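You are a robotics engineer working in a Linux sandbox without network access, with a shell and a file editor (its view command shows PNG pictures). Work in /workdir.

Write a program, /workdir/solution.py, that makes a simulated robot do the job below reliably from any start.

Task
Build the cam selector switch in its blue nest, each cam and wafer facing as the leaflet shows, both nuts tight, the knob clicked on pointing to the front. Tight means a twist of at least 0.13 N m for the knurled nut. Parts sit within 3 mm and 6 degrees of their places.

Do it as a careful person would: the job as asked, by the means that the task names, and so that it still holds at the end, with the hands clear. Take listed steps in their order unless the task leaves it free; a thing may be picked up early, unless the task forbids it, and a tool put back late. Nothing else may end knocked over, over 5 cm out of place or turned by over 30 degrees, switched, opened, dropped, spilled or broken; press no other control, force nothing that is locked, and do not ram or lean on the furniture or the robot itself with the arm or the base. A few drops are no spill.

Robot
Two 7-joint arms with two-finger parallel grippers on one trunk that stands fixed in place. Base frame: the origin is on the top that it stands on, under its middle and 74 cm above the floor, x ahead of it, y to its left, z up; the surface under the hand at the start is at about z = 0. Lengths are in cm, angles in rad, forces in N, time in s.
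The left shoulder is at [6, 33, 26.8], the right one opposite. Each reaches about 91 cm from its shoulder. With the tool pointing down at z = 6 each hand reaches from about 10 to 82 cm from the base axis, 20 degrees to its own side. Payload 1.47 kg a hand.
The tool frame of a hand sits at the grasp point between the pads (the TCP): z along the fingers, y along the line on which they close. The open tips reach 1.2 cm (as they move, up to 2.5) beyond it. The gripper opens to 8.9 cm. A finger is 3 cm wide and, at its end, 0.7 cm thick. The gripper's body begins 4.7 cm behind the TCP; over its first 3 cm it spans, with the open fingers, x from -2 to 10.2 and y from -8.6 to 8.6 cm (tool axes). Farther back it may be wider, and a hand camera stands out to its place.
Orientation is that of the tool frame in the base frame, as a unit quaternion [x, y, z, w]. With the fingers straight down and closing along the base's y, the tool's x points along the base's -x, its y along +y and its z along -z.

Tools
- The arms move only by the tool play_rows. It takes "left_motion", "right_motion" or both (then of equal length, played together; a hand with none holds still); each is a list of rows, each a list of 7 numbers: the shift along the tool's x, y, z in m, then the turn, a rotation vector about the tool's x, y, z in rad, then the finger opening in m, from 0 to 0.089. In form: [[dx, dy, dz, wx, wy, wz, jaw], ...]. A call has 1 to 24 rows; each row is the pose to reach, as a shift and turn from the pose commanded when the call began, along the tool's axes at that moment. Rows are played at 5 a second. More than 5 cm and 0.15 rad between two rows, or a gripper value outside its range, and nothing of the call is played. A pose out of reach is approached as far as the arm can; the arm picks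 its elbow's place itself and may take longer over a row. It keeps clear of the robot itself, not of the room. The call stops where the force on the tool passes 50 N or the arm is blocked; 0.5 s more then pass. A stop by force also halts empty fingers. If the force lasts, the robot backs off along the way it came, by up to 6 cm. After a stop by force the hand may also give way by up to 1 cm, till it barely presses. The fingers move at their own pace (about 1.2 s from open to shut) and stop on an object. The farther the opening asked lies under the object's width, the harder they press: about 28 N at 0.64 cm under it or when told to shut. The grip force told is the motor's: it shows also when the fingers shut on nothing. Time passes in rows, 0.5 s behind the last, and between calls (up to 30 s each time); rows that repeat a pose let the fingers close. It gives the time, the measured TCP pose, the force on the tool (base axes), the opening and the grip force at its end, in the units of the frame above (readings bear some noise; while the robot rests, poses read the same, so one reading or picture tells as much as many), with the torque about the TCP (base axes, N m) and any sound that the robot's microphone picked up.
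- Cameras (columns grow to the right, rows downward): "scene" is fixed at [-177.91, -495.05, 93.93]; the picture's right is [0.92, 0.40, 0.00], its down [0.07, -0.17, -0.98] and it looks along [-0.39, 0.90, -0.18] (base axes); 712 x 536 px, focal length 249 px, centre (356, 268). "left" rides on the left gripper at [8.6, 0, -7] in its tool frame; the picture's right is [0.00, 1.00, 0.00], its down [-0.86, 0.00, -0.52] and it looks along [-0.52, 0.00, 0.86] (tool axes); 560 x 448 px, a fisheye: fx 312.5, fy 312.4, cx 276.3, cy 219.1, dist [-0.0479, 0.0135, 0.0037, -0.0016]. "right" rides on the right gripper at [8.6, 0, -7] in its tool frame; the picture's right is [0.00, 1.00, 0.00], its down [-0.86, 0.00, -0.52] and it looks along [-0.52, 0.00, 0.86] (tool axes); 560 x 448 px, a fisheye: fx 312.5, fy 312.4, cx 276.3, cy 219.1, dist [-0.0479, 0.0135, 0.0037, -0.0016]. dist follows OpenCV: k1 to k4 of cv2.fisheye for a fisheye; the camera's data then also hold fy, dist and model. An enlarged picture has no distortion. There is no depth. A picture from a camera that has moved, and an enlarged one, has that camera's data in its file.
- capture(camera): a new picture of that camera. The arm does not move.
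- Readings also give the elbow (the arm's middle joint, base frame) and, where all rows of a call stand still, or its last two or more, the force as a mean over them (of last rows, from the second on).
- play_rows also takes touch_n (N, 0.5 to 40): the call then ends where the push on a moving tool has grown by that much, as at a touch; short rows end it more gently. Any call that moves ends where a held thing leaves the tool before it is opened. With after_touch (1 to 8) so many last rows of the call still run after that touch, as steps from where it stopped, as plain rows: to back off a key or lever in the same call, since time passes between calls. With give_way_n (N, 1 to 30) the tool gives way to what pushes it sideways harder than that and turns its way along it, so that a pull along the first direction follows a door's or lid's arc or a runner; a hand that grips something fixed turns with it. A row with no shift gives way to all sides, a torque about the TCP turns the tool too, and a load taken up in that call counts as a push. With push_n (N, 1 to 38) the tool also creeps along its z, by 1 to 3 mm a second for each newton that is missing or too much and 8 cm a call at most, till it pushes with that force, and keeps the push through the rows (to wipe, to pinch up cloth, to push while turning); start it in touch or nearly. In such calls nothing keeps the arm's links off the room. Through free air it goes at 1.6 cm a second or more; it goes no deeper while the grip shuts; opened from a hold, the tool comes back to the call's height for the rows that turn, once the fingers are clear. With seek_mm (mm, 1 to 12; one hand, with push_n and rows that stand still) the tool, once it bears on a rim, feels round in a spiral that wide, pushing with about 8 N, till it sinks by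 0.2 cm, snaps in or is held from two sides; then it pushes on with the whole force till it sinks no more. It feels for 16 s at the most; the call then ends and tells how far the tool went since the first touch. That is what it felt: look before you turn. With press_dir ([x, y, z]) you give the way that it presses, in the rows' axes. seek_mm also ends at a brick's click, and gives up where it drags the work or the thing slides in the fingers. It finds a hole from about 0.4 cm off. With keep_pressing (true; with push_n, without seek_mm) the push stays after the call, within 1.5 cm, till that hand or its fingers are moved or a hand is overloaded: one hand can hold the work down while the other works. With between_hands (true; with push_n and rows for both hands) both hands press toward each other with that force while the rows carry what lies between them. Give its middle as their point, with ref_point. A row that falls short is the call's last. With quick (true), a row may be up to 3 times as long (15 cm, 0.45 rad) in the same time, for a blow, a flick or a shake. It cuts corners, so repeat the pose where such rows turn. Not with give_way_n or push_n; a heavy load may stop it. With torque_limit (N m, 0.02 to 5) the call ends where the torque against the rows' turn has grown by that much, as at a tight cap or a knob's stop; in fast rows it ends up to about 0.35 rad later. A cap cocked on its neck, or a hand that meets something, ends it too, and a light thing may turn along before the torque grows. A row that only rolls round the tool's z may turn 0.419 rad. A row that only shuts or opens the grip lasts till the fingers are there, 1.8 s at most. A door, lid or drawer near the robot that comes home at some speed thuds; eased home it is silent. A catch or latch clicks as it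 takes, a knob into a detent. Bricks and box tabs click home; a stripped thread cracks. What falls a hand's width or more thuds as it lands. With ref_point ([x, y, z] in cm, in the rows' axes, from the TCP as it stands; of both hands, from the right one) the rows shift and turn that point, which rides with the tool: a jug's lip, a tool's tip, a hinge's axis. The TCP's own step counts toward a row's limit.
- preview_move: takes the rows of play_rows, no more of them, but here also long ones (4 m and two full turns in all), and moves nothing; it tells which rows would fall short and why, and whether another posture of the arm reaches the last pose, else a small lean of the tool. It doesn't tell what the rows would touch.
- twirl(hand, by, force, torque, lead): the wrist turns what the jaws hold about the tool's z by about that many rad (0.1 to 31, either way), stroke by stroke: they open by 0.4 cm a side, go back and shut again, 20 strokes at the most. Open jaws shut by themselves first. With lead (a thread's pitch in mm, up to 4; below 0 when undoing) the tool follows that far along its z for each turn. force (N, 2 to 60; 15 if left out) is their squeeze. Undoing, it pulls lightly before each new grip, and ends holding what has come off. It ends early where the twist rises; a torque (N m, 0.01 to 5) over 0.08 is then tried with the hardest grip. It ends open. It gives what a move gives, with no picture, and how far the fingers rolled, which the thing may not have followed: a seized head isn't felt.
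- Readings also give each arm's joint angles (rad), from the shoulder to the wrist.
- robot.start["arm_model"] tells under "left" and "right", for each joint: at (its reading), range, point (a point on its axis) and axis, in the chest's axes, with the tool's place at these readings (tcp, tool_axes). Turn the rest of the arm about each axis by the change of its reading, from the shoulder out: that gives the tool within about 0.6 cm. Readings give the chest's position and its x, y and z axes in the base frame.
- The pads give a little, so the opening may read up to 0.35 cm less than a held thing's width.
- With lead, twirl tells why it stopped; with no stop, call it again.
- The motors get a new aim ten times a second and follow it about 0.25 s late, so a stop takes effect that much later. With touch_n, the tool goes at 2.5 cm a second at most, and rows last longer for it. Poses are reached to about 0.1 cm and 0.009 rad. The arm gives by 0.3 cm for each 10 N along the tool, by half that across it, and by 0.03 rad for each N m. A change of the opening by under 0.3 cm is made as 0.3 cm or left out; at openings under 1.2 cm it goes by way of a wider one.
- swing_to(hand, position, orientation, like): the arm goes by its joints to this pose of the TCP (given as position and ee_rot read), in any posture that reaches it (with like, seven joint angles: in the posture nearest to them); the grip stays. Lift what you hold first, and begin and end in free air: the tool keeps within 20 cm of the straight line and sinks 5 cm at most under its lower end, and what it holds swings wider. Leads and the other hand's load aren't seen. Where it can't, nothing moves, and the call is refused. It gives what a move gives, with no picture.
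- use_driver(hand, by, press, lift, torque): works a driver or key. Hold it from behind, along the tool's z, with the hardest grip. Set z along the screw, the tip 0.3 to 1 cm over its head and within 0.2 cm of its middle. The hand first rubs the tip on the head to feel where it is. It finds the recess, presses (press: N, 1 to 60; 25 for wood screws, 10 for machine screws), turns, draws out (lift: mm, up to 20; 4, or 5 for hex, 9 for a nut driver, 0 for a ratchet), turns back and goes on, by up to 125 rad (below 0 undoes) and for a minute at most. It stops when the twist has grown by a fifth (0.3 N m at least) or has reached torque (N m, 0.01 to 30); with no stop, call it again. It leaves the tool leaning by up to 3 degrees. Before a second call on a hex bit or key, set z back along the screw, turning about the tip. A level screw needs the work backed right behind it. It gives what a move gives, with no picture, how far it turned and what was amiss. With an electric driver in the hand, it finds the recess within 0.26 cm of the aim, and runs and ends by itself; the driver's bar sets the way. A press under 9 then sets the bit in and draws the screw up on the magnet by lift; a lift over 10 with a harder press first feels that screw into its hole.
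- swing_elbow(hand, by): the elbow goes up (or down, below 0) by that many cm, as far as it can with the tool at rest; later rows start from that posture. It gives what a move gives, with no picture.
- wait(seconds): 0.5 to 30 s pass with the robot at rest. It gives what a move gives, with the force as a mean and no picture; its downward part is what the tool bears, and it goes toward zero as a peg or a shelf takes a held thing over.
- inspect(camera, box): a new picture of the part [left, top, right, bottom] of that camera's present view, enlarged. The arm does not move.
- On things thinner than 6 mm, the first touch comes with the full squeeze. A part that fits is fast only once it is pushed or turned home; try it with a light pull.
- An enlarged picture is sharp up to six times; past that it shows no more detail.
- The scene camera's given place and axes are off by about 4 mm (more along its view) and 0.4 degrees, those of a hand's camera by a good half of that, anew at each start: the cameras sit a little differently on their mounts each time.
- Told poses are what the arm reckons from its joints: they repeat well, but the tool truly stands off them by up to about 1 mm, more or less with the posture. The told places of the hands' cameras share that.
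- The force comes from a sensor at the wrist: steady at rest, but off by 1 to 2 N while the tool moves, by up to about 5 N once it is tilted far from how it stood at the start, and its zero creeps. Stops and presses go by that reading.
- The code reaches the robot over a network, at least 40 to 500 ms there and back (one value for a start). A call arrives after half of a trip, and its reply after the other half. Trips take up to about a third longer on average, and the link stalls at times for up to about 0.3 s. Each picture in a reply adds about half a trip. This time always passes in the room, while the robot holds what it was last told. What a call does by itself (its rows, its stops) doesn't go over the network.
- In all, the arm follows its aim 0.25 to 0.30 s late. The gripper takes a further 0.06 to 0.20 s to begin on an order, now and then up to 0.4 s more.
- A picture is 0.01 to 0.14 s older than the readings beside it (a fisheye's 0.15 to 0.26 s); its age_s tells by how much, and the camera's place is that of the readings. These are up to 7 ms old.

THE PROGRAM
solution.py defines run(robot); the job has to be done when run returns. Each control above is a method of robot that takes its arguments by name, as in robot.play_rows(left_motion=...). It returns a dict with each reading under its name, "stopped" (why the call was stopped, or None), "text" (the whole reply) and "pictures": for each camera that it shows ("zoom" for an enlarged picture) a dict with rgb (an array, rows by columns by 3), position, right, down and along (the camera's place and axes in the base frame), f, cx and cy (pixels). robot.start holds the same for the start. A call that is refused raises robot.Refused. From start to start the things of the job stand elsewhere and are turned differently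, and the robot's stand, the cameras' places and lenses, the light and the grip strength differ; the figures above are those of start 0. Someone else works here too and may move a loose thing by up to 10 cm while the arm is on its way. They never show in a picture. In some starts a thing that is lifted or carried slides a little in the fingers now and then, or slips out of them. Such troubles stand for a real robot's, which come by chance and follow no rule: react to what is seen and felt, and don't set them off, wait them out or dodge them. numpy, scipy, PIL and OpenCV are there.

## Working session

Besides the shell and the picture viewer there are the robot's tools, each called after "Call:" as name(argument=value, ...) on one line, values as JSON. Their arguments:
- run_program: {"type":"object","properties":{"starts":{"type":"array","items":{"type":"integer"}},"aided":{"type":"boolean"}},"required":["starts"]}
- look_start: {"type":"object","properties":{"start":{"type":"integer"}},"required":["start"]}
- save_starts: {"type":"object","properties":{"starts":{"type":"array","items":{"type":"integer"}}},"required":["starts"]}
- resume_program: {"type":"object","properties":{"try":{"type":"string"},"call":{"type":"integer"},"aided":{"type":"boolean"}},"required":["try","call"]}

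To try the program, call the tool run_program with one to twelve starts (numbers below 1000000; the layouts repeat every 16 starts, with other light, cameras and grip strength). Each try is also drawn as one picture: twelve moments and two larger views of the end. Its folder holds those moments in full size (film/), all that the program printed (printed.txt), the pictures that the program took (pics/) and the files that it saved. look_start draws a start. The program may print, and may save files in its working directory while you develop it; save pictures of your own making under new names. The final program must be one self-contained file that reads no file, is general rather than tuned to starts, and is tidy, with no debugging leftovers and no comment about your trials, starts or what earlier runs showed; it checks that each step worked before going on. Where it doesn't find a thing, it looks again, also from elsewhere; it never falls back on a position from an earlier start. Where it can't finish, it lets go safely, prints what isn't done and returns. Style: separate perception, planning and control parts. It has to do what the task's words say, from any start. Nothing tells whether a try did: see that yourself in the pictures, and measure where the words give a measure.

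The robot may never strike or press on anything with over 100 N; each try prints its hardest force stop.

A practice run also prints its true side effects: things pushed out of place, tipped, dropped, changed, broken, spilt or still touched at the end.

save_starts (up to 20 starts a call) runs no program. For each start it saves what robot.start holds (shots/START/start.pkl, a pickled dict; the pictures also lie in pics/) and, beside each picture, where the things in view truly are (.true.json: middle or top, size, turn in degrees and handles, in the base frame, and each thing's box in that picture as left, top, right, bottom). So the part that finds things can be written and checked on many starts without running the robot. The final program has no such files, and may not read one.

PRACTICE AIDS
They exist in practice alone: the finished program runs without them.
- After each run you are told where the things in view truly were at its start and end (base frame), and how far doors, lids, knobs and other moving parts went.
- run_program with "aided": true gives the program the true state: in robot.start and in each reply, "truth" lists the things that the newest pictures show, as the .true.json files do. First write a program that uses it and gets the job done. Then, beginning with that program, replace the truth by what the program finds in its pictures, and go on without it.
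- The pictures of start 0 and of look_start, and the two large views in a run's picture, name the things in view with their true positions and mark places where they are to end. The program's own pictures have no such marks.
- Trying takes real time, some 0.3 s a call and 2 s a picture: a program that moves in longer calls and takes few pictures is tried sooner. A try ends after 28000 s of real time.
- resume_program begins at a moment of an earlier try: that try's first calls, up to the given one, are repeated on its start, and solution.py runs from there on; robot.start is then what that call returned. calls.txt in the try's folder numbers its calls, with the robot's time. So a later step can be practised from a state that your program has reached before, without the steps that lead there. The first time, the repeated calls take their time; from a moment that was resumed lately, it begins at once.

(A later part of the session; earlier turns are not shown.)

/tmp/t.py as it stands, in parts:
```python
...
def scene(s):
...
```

```bash
cd /workdir; grep -n "PICK knob" runs/020_start32/log.txt; sed -n '/PICK knob/,$p' runs/020_start32/log.txt | cut -c1-230 | head -90; ls runs/020_start32
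```

```text
595:PICK knob right [25.176 -43.377 -0.045 | yaw 37.94 tilt 0.00 0.00] hold [-0.000 -0.484 3.284 | yaw 90.00 tilt -0.00 -11.38] lean 0.2 cost 6.3
732:PICK knob right [55.431 -67.157 0.013 | yaw -24.55 tilt 0.00 0.00] hold [0.000 0.000 3.035 | yaw 90.00 tilt 0.00 0.00] lean 0.0 cost 2.2
755:PICK knob right [56.256 -70.258 0.003 | yaw -26.08 tilt 0.00 0.00] hold [0.000 0.000 3.035 | yaw 90.00 tilt 0.00 0.00] lean 0.0 cost 1.4
PICK knob right [25.176 -43.377 -0.045 | yaw 37.94 tilt 0.00 0.00] hold [-0.000 -0.484 3.284 | yaw 90.00 tilt -0.00 -11.38] lean 0.2 cost 6.3
     l t 777.7 [30.420 -6.280 20.030 | yaw 116.24 tilt -0.07 0.32] miss [-0.098  0.097 -0.031] F [-0.3  0.5 -0.9] Mz 0.01 gap 8.84 
     swing [-0.194 -0.45   0.     2.3    0.     1.292 -0.099] off 0.01
     l t 780.4 [40.030 39.570 28.710 | yaw -174.50 tilt 0.01 -0.11] miss [0.006 0.095 0.078] F [ 0.3  0.3 -0.8] Mz 0.02 gap 8.84 
     swing [-1.4    0.05   0.     1.8    0.     1.292  0.   ] off 0.22
     l t 782.6 [14.290 81.640 29.100 | yaw -99.66 tilt -0.10 -0.24] miss [-0.029 -0.118  0.022] F [-0.2 -0.1 -0.7] Mz 0.01 gap 8.84 
     swing [-0.987 -0.606  0.334  2.608  0.231  1.322  0.1  ] off 0.05
     r t 784.3 [27.550 -46.300 19.970 | yaw 128.16 tilt 6.98 -8.85] miss [-0.108 -0.075  0.052] F [-0.8  1.5  0. ] Mz 0.07 gap 8.87 
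     r t 786.5 [25.910 -44.290 6.660 | yaw 128.00 tilt 7.08 -9.16] miss [-0.005 -0.017  0.01 ] F [-0.6  1.1 -0.1] Mz 0.05 gap 4.49 
  lying [25.153 -43.493 0.020 | yaw 47.73 tilt 0.00 0.00] share 0.98
     snap s043_pick
     r t 787.9 [25.930 -44.090 5.740 | yaw 137.96 tilt 8.59 -7.82] miss [-0.    -0.081  0.015] F [-0.5  0.9 -0.3] Mz 0.07 gap 4.49 
     r t 790.3 [25.530 -43.770 3.270 | yaw 137.92 tilt 8.60 -7.83] miss [-0.011 -0.048  0.037] F [-0.2  1.3 -0.1] Mz 0.08 gap 4.49 
     r t 792.0 [25.540 -43.770 3.290 | yaw 137.92 tilt 8.60 -7.83] miss [-0.007 -0.055  0.016] F [-0.2  1.4  0.3] Mz 0.08 gap 3.6 
     r t 793.2 [25.520 -43.800 4.810 | yaw 137.81 tilt 8.59 -7.83] miss [-0.006 -0.019 -0.004] F [-0.6  1.4 -0.2] Mz 0.07 gap 3.6 
     r t 795.0 [27.800 -45.890 20.010 | yaw 137.92 tilt 8.60 -7.83] miss [ 0.005 -0.007 -0.011] F [-0.5  1.2 -0.2] Mz 0.08 gap 3.6 
     swing [ 0.811 -0.338  0.161  2.498 -0.156  0.873 -2.05 ] off 0.54
     r t 797.6 [36.230 -14.620 20.020 | yaw -53.03 tilt -6.84 9.78] miss [ -6.467 -11.429   1.334] F [-0.2 -0.1 -0.2] Mz 0.02 gap 0.0 stopped (right hand): the held thing left the tool; the commanded pose is now the measured one h
     no route [ 0.398 -0.368  0.25   2.491 -0.143  1.018 -1.51 ] [ 0.811 -0.338  0.161  2.498 -0.156  0.873 -2.05 ] stopped (right hand): the held thing left the tool; the commanded pose is now the measured one
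TROUBLE the knob slipped out of the fingers
     r t 799.6 [36.260 -14.760 19.980 | yaw -53.54 tilt -6.79 9.81] miss [-0.119 -0.06   0.067] F [-0.2  0.7 -0.4] Mz 0.04 gap 8.84 
     swing [ 0.4   -0.423  0.125  2.326  0.054  1.235 -0.95 ] off 0.01
     r t 801.2 [36.260 -14.590 26.960 | yaw -97.38 tilt -0.01 -0.16] miss [0.033 0.026 0.04 ] F [-0.4  0.8 -0.5] Mz 0.04 gap 8.84 
     r t 802.1 [36.250 -14.590 26.980 | yaw -97.22 tilt 0.00 0.00] miss [0.032 0.016 0.02 ] F [-0.5  1.  -0.5] Mz 0.04 gap 8.84 
     swing [ 0.4   -0.423  0.125  2.326  0.054  1.235  0.85 ] off 0.03
     r t 805.1 [36.260 -14.640 26.980 | yaw 159.85 tilt 0.11 -0.02] miss [0.035 0.008 0.02 ] F [-0.6  0.8 -0.3] Mz 0.05 gap 8.84 
     r t 806.0 [36.260 -14.630 26.980 | yaw 159.85 tilt 0.11 -0.02] miss [ 0.032 -0.001  0.02 ] F [-0.6  0.8 -0.2] Mz 0.05 gap 8.84 
     snap s044_around
     snap s045_around
     snap s046_around
     swing [-0.376 -0.443 -0.029  2.231 -0.013  1.353 -0.4  ] off 0.01
     r t 808.5 [38.020 -47.050 31.040 | yaw -179.89 tilt -0.23 -0.00] miss [ 0.02  0.05 -0.04] F [-0.3  0.7 -0.3] Mz 0.04 gap 8.84 
     r t 809.3 [38.050 -46.970 31.000 | yaw -179.77 tilt -0.23 0.11] miss [ 0.05 -0.03  0.  ] F [-0.3  0.9 -0.2] Mz 0.04 gap 8.84 
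     swing [-0.643 -0.886 -0.012  2.499 -0.009  1.528 -1.15 ] off 0.01
     r t 811.2 [23.950 -46.970 31.000 | yaw -151.40 tilt -0.14 0.08] miss [-0.029 -0.05   0.   ] F [-0.9  0.7 -0.2] Mz 0.03 gap 8.84 
     r t 812.0 [24.030 -46.970 31.010 | yaw -151.51 tilt -0.11 -0.03] miss [ 0.041 -0.012 -0.01 ] F [-0.2  0.7 -0.4] Mz 0.04 gap 8.84 
     swing [ 0.892 -0.646  0.011  2.373  0.007  1.415  0.9  ] off 0.0
     r t 815.3 [23.970 -9.960 31.040 | yaw -179.89 tilt -0.23 0.23] miss [-0.03 -0.04 -0.04] F [-0.2  1.  -0.4] Mz 0.05 gap 8.84 
     r t 816.1 [23.990 -10.000 31.020 | yaw -179.89 tilt -0.11 0.23] miss [-0.01  0.   -0.02] F [-0.3  0.8 -0.2] Mz 0.05 gap 8.84 
     swing [ 0.498 -0.397 -0.008  2.195 -0.003  1.344 -2.55 ] off 0.02
     r t 820.9 [38.050 -16.000 31.020 | yaw -5.84 tilt -0.01 -0.11] miss [-0.05   0.005 -0.02 ] F [-0.7  0.6 -0.1] Mz 0.06 gap 8.84 
     r t 821.8 [38.020 -15.970 31.030 | yaw -5.84 tilt -0.01 -0.11] miss [-0.017  0.032 -0.03 ] F [-0.4  0.7 -0.2] Mz 0.05 gap 8.84 
     swing [-1.4   -0.45   0.     2.3    0.     1.292  0.   ] off 0.04
     r t 825.6 [11.880 -67.140 28.800 | yaw 99.57 tilt 0.01 -0.16] miss [-0.003  0.028 -0.012] F [-0.3  0.7 -0.2] Mz 0.05 gap 8.84 
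     swing [-1.4    0.05   0.     1.8    0.     1.292  0.   ] off 0.08
     r t 827.0 [14.430 -81.680 29.130 | yaw 99.66 tilt 0.11 -0.40] miss [ 0.034 -0.014 -0.008] F [ 0.1  0.2 -0.4] Mz 0.04 gap 8.84 
     swing [-0.376 -0.443 -0.029  2.231 -0.013  1.353 -0.4  ] off 0.01
     l t 829.6 [38.020 47.100 31.040 | yaw -179.89 tilt -0.11 0.23] miss [ 0.02 -0.1  -0.04] F [-0.2  0.8 -0.9] Mz 0.01 gap 8.84 
     l t 831.2 [38.050 47.000 31.030 | yaw -179.89 tilt -0.11 0.23] miss [ 0.05  0.   -0.03] F [-0.3  1.  -0.7] Mz 0.02 gap 8.84 
     swing [-0.643 -0.886 -0.012  2.499 -0.009  1.528 -1.15 ] off 0.01
     l t 833.0 [23.960 46.990 30.990 | yaw 151.29 tilt -0.06 -0.22] miss [-0.03   0.028  0.01 ] F [-0.4  0.7 -0.7] Mz 0.01 gap 8.84 
     l t 833.9 [24.010 47.010 31.010 | yaw 151.40 tilt 0.08 -0.14] miss [ 0.004 -0.014 -0.01 ] F [-0.4  0.7 -0.7] Mz 0.01 gap 8.84 
     swing [ 0.892 -0.646  0.011  2.373  0.007  1.415  0.9  ] off 0.01
     l t 837.1 [23.990 9.960 31.030 | yaw 179.77 tilt -0.11 0.11] miss [-0.01  0.04 -0.03] F [-0.1  0.6 -0.8] Mz 0.01 gap 8.84 
     l t 838.0 [24.010 10.000 31.010 | yaw 179.77 tilt 0.00 0.11] miss [ 0.01  0.   -0.01] F [-0.2  0.8 -0.8] Mz 0.01 gap 8.84 
     swing [ 0.498 -0.397 -0.008  2.195 -0.003  1.344 -2.55 ] off 0.03
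     l t 842.8 [38.050 15.990 31.040 | yaw 5.84 tilt 0.23 0.01] miss [-0.049 -0.015 -0.04 ] F [-0.8  0.7 -0.9] Mz 0.02 gap 8.84 
     l t 843.7 [38.040 15.990 31.040 | yaw 5.84 tilt 0.23 0.01] miss [-0.039 -0.014 -0.04 ] F [-0.6  0.6 -0.9] Mz 0.01 gap 8.84 
     snap s047_search
     snap s048_search
     snap s049_search
     snap s050_search
     snap s051_search
     snap s052_search
     snap s053_search
     snap s054_search
     swing [-0.579 -0.51  -0.027  2.281 -0.013  1.37  -0.6  ] off 0.02
     l t 848.1 [32.970 52.030 31.010 | yaw -179.77 tilt -0.23 -0.23] miss [-0.03 -0.03 -0.01] F [-0.3  0.3 -1.3] Mz 0.02 gap 8.84 
     l t 848.9 [33.010 52.000 31.020 | yaw 180.00 tilt -0.23 -0.23] miss [ 0.01  0.   -0.02] F [-0.2  0.3 -1.4] Mz 0.01 gap 8.84 
     swing [-0.937 -0.877 -0.022  2.495 -0.017  1.524 -1.45 ] off 0.01
     l t 851.0 [18.970 51.930 31.000 | yaw 151.29 tilt 0.11 -0.03] miss [0.007 0.076 0.   ] F [-0.1  0.7 -0.7] Mz 0.01 gap 8.84 
     l t 851.9 [19.010 51.950 31.010 | yaw 151.40 tilt 0.22 -0.06] miss [ 0.033  0.039 -0.01 ] F [-0.2  0.6 -1. ] Mz 0.01 gap 8.84 
     swing [ 0.952 -0.908 -0.004  2.509 -0.003  1.541  0.95 ] off 0.02
     l t 855.6 [19.020 15.010 30.990 | yaw 180.00 tilt 0.11 0.00] miss [ 0.02 -0.01  0.01] F [-0.2  0.5 -0.9] Mz 0.01 gap 8.84 
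     l t 856.4 [19.010 15.010 30.980 | yaw -179.89 tilt 0.23 0.00] miss [ 0.01 -0.01  0.02] F [-0.3  0.5 -0.8] Mz 0.01 gap 8.84 
     swing [ 0.467 -0.634 -0.035  2.365 -0.021  1.41  -2.6  ] off 0.02
     l t 861.4 [33.030 20.960 31.050 | yaw 5.62 tilt -0.01 0.23] miss [-0.026 -0.043 -0.05 ] F [-0.4  0.7 -1.1] Mz 0.0 gap 8.84 
     l t 862.2 [33.010 20.960 31.040 | yaw 5.73 tilt -0.01 0.23] miss [-0.006 -0.041 -0.04 ] F [-0.4  0.8 -1. ] Mz 0.0 gap 8.84 
     swing [-1.4    0.05   0.     1.8    0.     1.292  0.   ] off 0.26
     l t 866.2 [14.380 81.630 29.180 | yaw -99.66 tilt -0.22 0.26] miss [-0.024 -0.027 -0.058] F [-0.1  0.6 -1. ] Mz 0.01 gap 8.84 
     swing [-0.579 -0.51  -0.027  2.281 -0.013  1.37  -0.6  ] off 0.01
     r t 868.7 [33.020 -51.980 30.980 | yaw 179.77 tilt 0.23 -0.00] miss [ 0.02 -0.02  0.02] F [-0.2  0.5 -0.2] Mz 0.04 gap 8.84 
     r t 870.3 [33.020 -51.980 30.980 | yaw 179.77 tilt 0.23 -0.00] miss [ 0.02 -0.02  0.02] F [-0.3  0.5 -0.3] Mz 0.04 gap 8.84 
     swing [-0.937 -0.877 -0.022  2.495 -0.017  1.524 -1.45 ] off 0.01
     r t 872.3 [18.940 -52.010 30.980 | yaw -151.51 tilt -0.06 0.22] miss [-0.057 -0.02   0.02 ] F [-0.3  0.8 -0.4] Mz 0.04 gap 8.84 
     r t 873.1 [18.980 -52.020 30.980 | yaw -151.62 tilt 0.08 0.14] miss [-0.027  0.008  0.02 ] F [-0.3  0.8 -0.2] Mz 0.04 gap 8.84 
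     swing [ 0.952 -0.908 -0.004  2.509 -0.003  1.541  0.95 ] off 0.02
     r t 876.8 [18.970 -15.030 30.970 | yaw -179.77 tilt 0.23 0.00] miss [-0.03  0.03  0.03] F [-0.4  0.9 -0.2] Mz 0.04 gap 8.84 
     r t 877.7 [19.000 -15.040 30.970 | yaw -179.77 tilt 0.23 0.00] miss [0.   0.04 0.03] F [-0.5  0.8 -0.2] Mz 0.05 gap 8.84 
     swing [ 0.467 -0.634 -0.035  2.365 -0.021  1.41  -2.6  ] off 0.02
calls.txt
film
film.png
log.txt
pics
printed.txt
s001_pick.jpg
s001_pick.pkl
s002_over.jpg
s002_over.pkl
s003_seat.jpg
s003_seat.pkl
s004_pick.jpg
s004_pick.pkl
s005_around.jpg
s005_around.pkl
s006_around.jpg
s006_around.pkl
s007_around.jpg
s007_around.pkl
s008_pick.jpg
s008_pick.pkl
s009_over.jpg
s009_over.pkl
s010_seat.jpg
s010_seat.pkl
s011_pick.jpg
s011_pick.pkl
s012_over.jpg
s012_over.pkl
s013_seat.jpg
s013_seat.pkl
s014_pick.jpg
s014_pick.pkl
s015_over.jpg
s015_over.pkl
s016_over.jpg
s016_over.pkl
s017_seat.jpg
s017_seat.pkl
s018_pick.jpg
s018_pick.pkl
s019_over.jpg
s019_over.pkl
s020_seat.jpg
s020_seat.pkl
s021_pick.jpg
s021_pick.pkl
s022_pick.jpg
s022_pick.pkl
s023_over.jpg
s023_over.pkl
s024_seat.jpg
s024_seat.pkl
s025_pick.jpg
s025_pick.pkl
s026_over.jpg
s026_over.pkl
s027_seat.jpg
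s027_seat.pkl
s028_pick.jpg
s028_pick.pkl
s029_over.jpg
s029_over.pkl
s030_seat.jpg
s030_seat.pkl
s031_pick.jpg
s031_pick.pkl
s032_over.jpg
s032_over.pkl
s033_seat.jpg
s033_seat.pkl
s034_pick.jpg
s034_pick.pkl
s035_over.jpg
s035_over.pkl
s036_seat.jpg
s036_seat.pkl
s037_pick.jpg
s037_pick.pkl
s038_over.jpg
s038_over.pkl
s039_seat.jpg
s039_seat.pkl
s040_pick.jpg
s040_pick.pkl
s041_over.jpg
s041_over.pkl
s042_seat.jpg
s042_seat.pkl
s043_pick.jpg
s043_pick.pkl
s044_around.jpg
s044_around.pkl
s045_around.jpg
s045_around.pkl
s046_around.jpg
s046_around.pkl
s047_search.jpg
s047_search.pkl
s048_search.jpg
s048_search.pkl
s049_search.jpg
s049_search.pkl
s050_search.jpg
s050_search.pkl
s051_search.jpg
s051_search.pkl
s052_search.jpg
s052_search.pkl
s053_search.jpg
s053_search.pkl
s054_search.jpg
s054_search.pkl
s055_search.jpg
s055_search.pkl
s056_search.jpg
s056_search.pkl
s057_search.jpg
s057_search.pkl
s058_search.jpg
s058_search.pkl
s059_search.jpg
s059_search.pkl
s060_search.jpg
s060_search.pkl
s061_search.jpg
s061_search.pkl
s062_search.jpg
s062_search.pkl
s063_search.jpg
s063_search.pkl
s064_search.jpg
s064_search.pkl
s065_search.jpg
s065_search.pkl
s066_search.jpg
s066_search.pkl
s067_search.jpg
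s067_search.pkl
s068_search.jpg
s068_search.pkl
s069_search.jpg
s069_search.pkl
s070_search.jpg
s070_search.pkl
s071_pick.jpg
s071_pick.pkl
s072_around.jpg
s072_around.pkl
s073_around.jpg
s073_around.pkl
s074_around.jpg
s074_around.pkl
s075_pick.jpg
s075_pick.pkl
s076_around.jpg
s076_around.pkl
s077_around.jpg
s077_around.pkl
s078_around.jpg
s078_around.pkl
s079_search.jpg
s079_search.pkl
s080_search.jpg
s080_search.pkl
s081_search.jpg
s081_search.pkl
s082_search.jpg
s082_search.pkl
s083_search.jpg
s083_search.pkl
s084_search.jpg
s084_search.pkl
s085_search.jpg
s085_search.pkl
s086_search.jpg
s086_search.pkl
s087_search.jpg
s087_search.pkl
s088_search.jpg
s088_search.pkl
s089_search.jpg
s089_search.pkl
s090_search.jpg
s090_search.pkl
s091_search.jpg
s091_search.pkl
s092_search.jpg
s092_search.pkl
s093_search.jpg
s093_search.pkl
s094_search.jpg
s094_search.pkl
s095_search.jpg
s095_search.pkl
s096_search.jpg
s096_search.pkl
s097_search.jpg
s097_search.pkl
s098_search.jpg
s098_search.pkl
s099_search.jpg
s099_search.pkl
s100_search.jpg
s100_search.pkl
s101_search.jpg
s101_search.pkl
s102_search.jpg
s102_search.pkl
solution.py
survey0.pkl
survey1.pkl
survey2.pkl
survey3.pkl
survey4.pkl
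survey5.pkl
survey6.pkl
survey7.pkl
survey8.pkl
survey9.pkl
```

```bash
cd /workdir; grep -n -B12 -A3 "TROUBLE the left arm did not get" runs/020_start32/log.txt | cut -c1-330 | head -70; grep -c . runs/020_start32/log.txt; grep -n "refused\|NOT ARR\|no route" runs/020_start32/log.txt | cut -c1-330
```

```text
259-     l t 325.3 [40.500 36.090 28.820 | yaw -174.96 tilt -0.11 -0.01] miss [-0.024 -0.091 -0.032] F [ 0.9  0.3 -0.3] Mz 0.01 gap 8.87 
260-     swing [1.137 0.393 0.111 1.673 0.246 0.904 2.1  ] off 0.03
261-     l t 328.4 [22.460 -26.590 19.940 | yaw -122.46 tilt 8.85 14.04] miss [ 0.088 -0.074  0.035] F [ 0.7  0.8 -0.3] Mz 0.02 gap 8.87 
262-     preview left hand would fall short: row 1 (row 1: the arm would meet the other arm; short by 15.5 cm and 0.0 rad; another posture of the arm reaches the last pose)
263-     swing [ 0.591  0.509  0.776  1.677 -0.153  0.892  2.35 ] off 0.03
264-     l t 330.9 [22.560 -26.680 20.010 | yaw -122.83 tilt 9.44 14.18] miss [ 0.047  0.059 -0.025] F [ 0.5  0.6 -0.1] Mz 0.0 gap 8.87 
265-     preview left hand would fall short: row 1 (row 1: the arm would meet the other arm; short by 15.5 cm and 0.0 rad; another posture of the arm reaches the last pose)
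266-     swing [ 1.221 -0.45   0.     2.3    0.     1.292  2.328] off 0.06
267-     l t 332.9 [17.930 0.510 28.830 | yaw -116.66 tilt -0.05 0.51] miss [ 0.074  0.017 -0.042] F [ 0.5  0.3 -0.4] Mz 0.01 gap 8.87 
268-     swing [ 1.7    0.454 -0.571  1.651  0.583  0.996  1.9  ] off 0.05
269-     l t 334.8 [22.520 -26.720 20.000 | yaw -122.83 tilt 9.13 14.27] miss [-0.003  0.047  0.001] F [ 0.1  0.8 -0.2] Mz 0.03 gap 8.87 
270-     preview left hand would fall short: row 1 (row 1: the arm would meet the other arm; short by 15.7 cm and 0.0 rad; another posture of the arm reaches the last pose)
271:TROUBLE the left arm did not get to the blue cam
272-PICK blue cam left [19.249 -31.733 -0.003 | yaw -92.68 tilt 0.00 0.00] hold [0.336 0.490 3.117 | yaw -90.00 tilt 0.00 11.38] lean 0.2 cost 14.6
273-     swing [-0.    -0.45   0.     2.3    0.     1.292  1.911] off 0.02
274-     l t 339.4 [40.680 33.050 28.770 | yaw -70.78 tilt 0.00 0.00] miss [0.041 0.033 0.018] F [ 0.8  0.4 -0.4] Mz 0.02 gap 8.87 
--
282-     swing [ 0.927 -0.45   0.     2.3    0.     1.292  1.299] off 0.05
283-     l t 344.0 [26.800 5.260 28.780 | yaw -158.80 tilt -0.09 -0.13] miss [-0.025  0.025  0.008] F [ 0.6  0.1 -0.4] Mz 0.01 gap 8.87 
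284-     swing refused [23.142 -32.251 20.000 | yaw 177.32 tilt 11.37 -0.53] [ 0.881 -0.449  0.04   2.299  0.016  1.293  1.283] [ 1.093  0.963  0.403  0.719 -0.135  1.557  1.3  ] it found no way there; nothing moved
285-     swing [-0.    -0.45   0.     2.3    0.     1.292  0.   ] off 0.0
286-     l t 346.6 [40.700 33.060 28.750 | yaw -179.89 tilt -0.11 -0.00] miss [ 0.038 -0.06   0.038] F [ 0.7  0.2 -0.2] Mz 0.02 gap 8.87 
287-     swing refused [23.142 -32.251 20.000 | yaw 177.32 tilt 11.37 -0.53] [-0.003 -0.449  0.002  2.3    0.     1.29   0.   ] [ 1.093  0.963  0.403  0.719 -0.135  1.557  1.3  ] it found no way there; nothing moved
288-     no route [-0.003 -0.449  0.002  2.3    0.     1.29   0.   ] [-2.111 -0.993 -2.556  0.713 -0.287  1.571  1.35 ] None
289-     swing refused [23.142 -32.251 20.000 | yaw 177.32 tilt 11.37 -0.53] [-0.003 -0.449  0.002  2.3    0.     1.29   0.   ] [ 0.894  1.168  1.225  0.67  -0.857  1.701  1.5  ] it found no way there; nothing moved
290-     swing [-0.    -0.45   0.     2.3    0.     1.292  1.5  ] off 0.03
291-     l t 349.5 [40.700 33.020 28.790 | yaw -93.97 tilt 0.00 0.00] miss [ 0.011  0.037 -0.002] F [ 0.7  0.5 -0.6] Mz 0.01 gap 8.87 
292-     swing refused [23.142 -32.251 20.000 | yaw 177.32 tilt 11.37 -0.53] [-0.03  -0.449  0.024  2.299  0.01   1.29   1.489] [ 0.894  1.168  1.225  0.67  -0.857  1.701  1.5  ] it found no way there; nothing moved
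293-     no route [-0.03  -0.449  0.024  2.299  0.01   1.29   1.489] [ 0.894  1.168  1.225  0.67  -0.857  1.701  1.5  ] None
294:TROUBLE the left arm did not get to the blue cam
295-PICK blue cam left [19.249 -31.733 -0.003 | yaw -92.68 tilt 0.00 0.00] hold [-0.482 0.278 3.081 | yaw -30.00 tilt -19.32 11.16] lean 0.4 cost 13.7
296-     swing [1.087 0.33  0.114 1.789 0.394 0.824 1.95 ] off 0.02
297-     l t 356.2 [23.430 -25.230 20.030 | yaw -122.53 tilt 12.01 18.76] miss [ 0.007  0.008 -0.035] F [ 0.2  0.5 -0.3] Mz 0.02 gap 8.87 
888
275:     swing refused [23.142 -32.251 20.000 | yaw 177.32 tilt 11.37 -0.53] [-0.016 -0.449  0.012  2.299  0.005  1.292  1.901] [ 1.093  0.963  0.403  0.719 -0.135  1.557  1.3  ] it found no way there; nothing moved
278:     swing refused [23.142 -32.251 20.000 | yaw 177.32 tilt 11.37 -0.53] [ 0.005 -0.447 -0.003  2.299 -0.003  1.29   1.304] [ 1.093  0.963  0.403  0.719 -0.135  1.557  1.3  ] it found no way there; nothing moved
281:     swing refused [23.142 -32.251 20.000 | yaw 177.32 tilt 11.37 -0.53] [ 0.602 -0.447  0.014  2.297  0.007  1.293  1.299] [ 1.093  0.963  0.403  0.719 -0.135  1.557  1.3  ] it found no way there; nothing moved
284:     swing refused [23.142 -32.251 20.000 | yaw 177.32 tilt 11.37 -0.53] [ 0.881 -0.449  0.04   2.299  0.016  1.293  1.283] [ 1.093  0.963  0.403  0.719 -0.135  1.557  1.3  ] it found no way there; nothing moved
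287:     swing refused [23.142 -32.251 20.000 | yaw 177.32 tilt 11.37 -0.53] [-0.003 -0.449  0.002  2.3    0.     1.29   0.   ] [ 1.093  0.963  0.403  0.719 -0.135  1.557  1.3  ] it found no way there; nothing moved
288:     no route [-0.003 -0.449  0.002  2.3    0.     1.29   0.   ] [-2.111 -0.993 -2.556  0.713 -0.287  1.571  1.35 ] None
289:     swing refused [23.142 -32.251 20.000 | yaw 177.32 tilt 11.37 -0.53] [-0.003 -0.449  0.002  2.3    0.     1.29   0.   ] [ 0.894  1.168  1.225  0.67  -0.857  1.701  1.5  ] it found no way there; nothing moved
292:     swing refused [23.142 -32.251 20.000 | yaw 177.32 tilt 11.37 -0.53] [-0.03  -0.449  0.024  2.299  0.01   1.29   1.489] [ 0.894  1.168  1.225  0.67  -0.857  1.701  1.5  ] it found no way there; nothing moved
293:     no route [-0.03  -0.449  0.024  2.299  0.01   1.29   1.489] [ 0.894  1.168  1.225  0.67  -0.857  1.701  1.5  ] None
613:     no route [ 0.398 -0.368  0.25   2.491 -0.143  1.018 -1.51 ] [ 0.811 -0.338  0.161  2.498 -0.156  0.873 -2.05 ] stopped (right hand): the held thing left the tool; the commanded pose is now the measured one
```

```bash
cd /workdir; cat dev/sn.py; ls shots | head -30; python3 - <<'EOF'
import cv2, glob, numpy as np
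ims=[]
for s in (0,3,6,9,12,15):
    f=glob.glob('shots/%d/pics/*scene.png'%s)
    if f:
        im=cv2.imread(f[0]); ims.append(cv2.resize(im,(534,402)))
print(len(ims))
cv2.imwrite('/tmp/a.png',np.vstack([np.hstack(ims[:3]),np.hstack(ims[3:6])]))
EOF
```

```text
import sys, glob, cv2, numpy as np
# usage: sn.py size cols files...
size, cols = int(sys.argv[1]), int(sys.argv[2]); ims = []
for f in sys.argv[3:]:
    im = cv2.imread(f); k = size / max(im.shape[:2]); im = cv2.resize(im, None, fx=k, fy=k, interpolation=cv2.INTER_AREA if k < 1 else cv2.INTER_CUBIC)
    cv2.putText(im, '/'.join(f.split('/')[-2:])[4:-4], (4, 14), 0, 0.45, (0, 0, 255), 1); ims.append(im)
h = max(i.shape[0] for i in ims); w = max(i.shape[1] for i in ims)
W = np.zeros((h * ((len(ims) + cols - 1) // cols), w * cols, 3), np.uint8)
for k, i in enumerate(ims): W[k // cols * h:k // cols * h + i.shape[0], k % cols * w:k % cols * w + i.shape[1]] = i
cv2.imwrite('/tmp/a.png', W)
0
1
10
11
12
13
14
15
2
3
4
5
6
7
8
9
6
```

View /tmp/a.png

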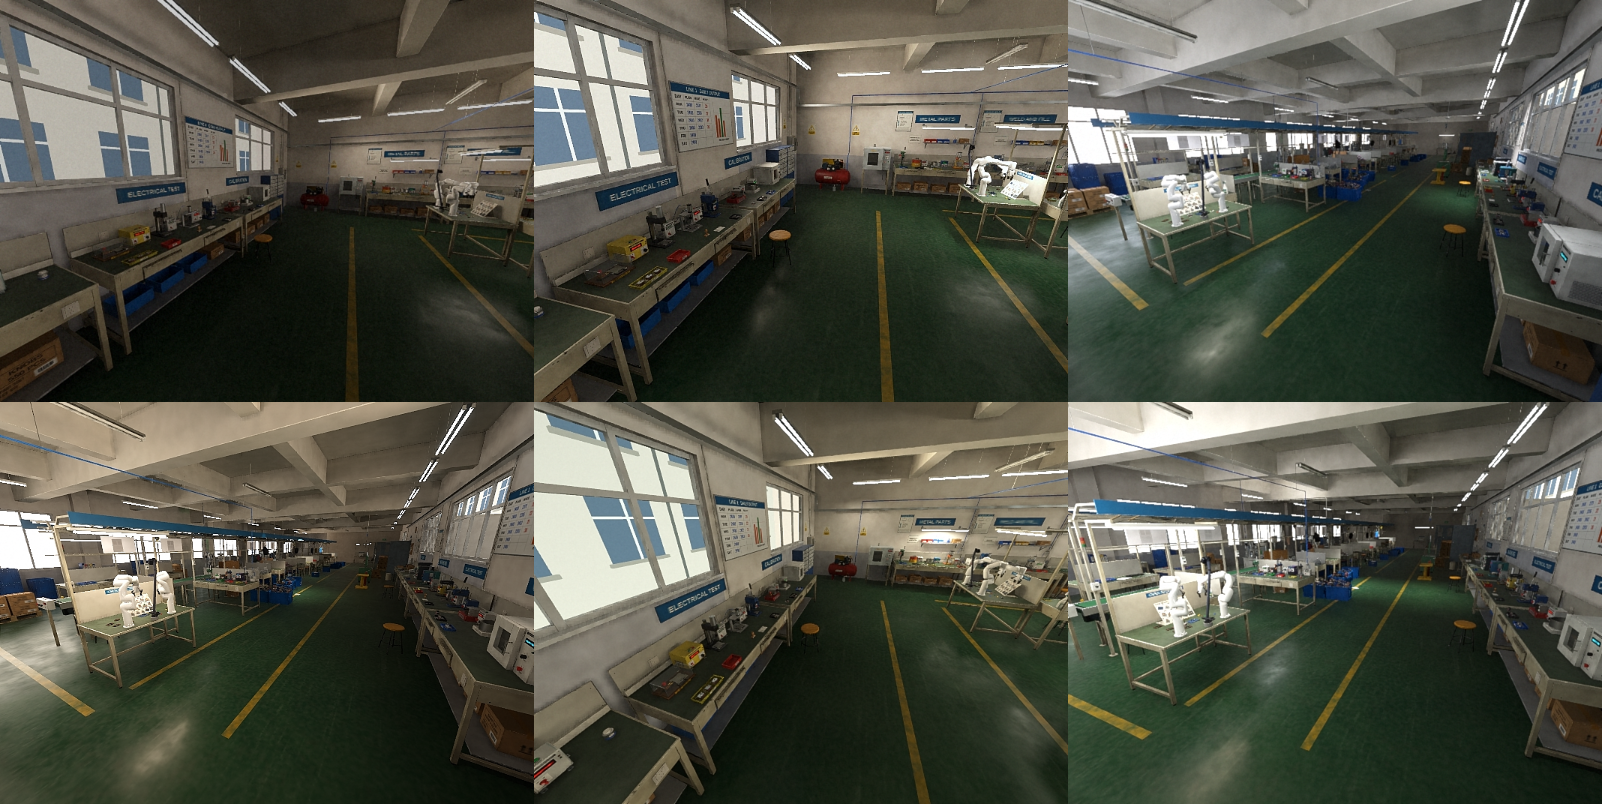

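```bash
cd /workdir/runs/020_start32; python3 ../../dev/sn.py 520 3 s044_around.jpg s045_around.jpg s047_search.jpg s050_search.jpg s071_pick.jpg s072_around.jpg
```

```text
(no output)
```

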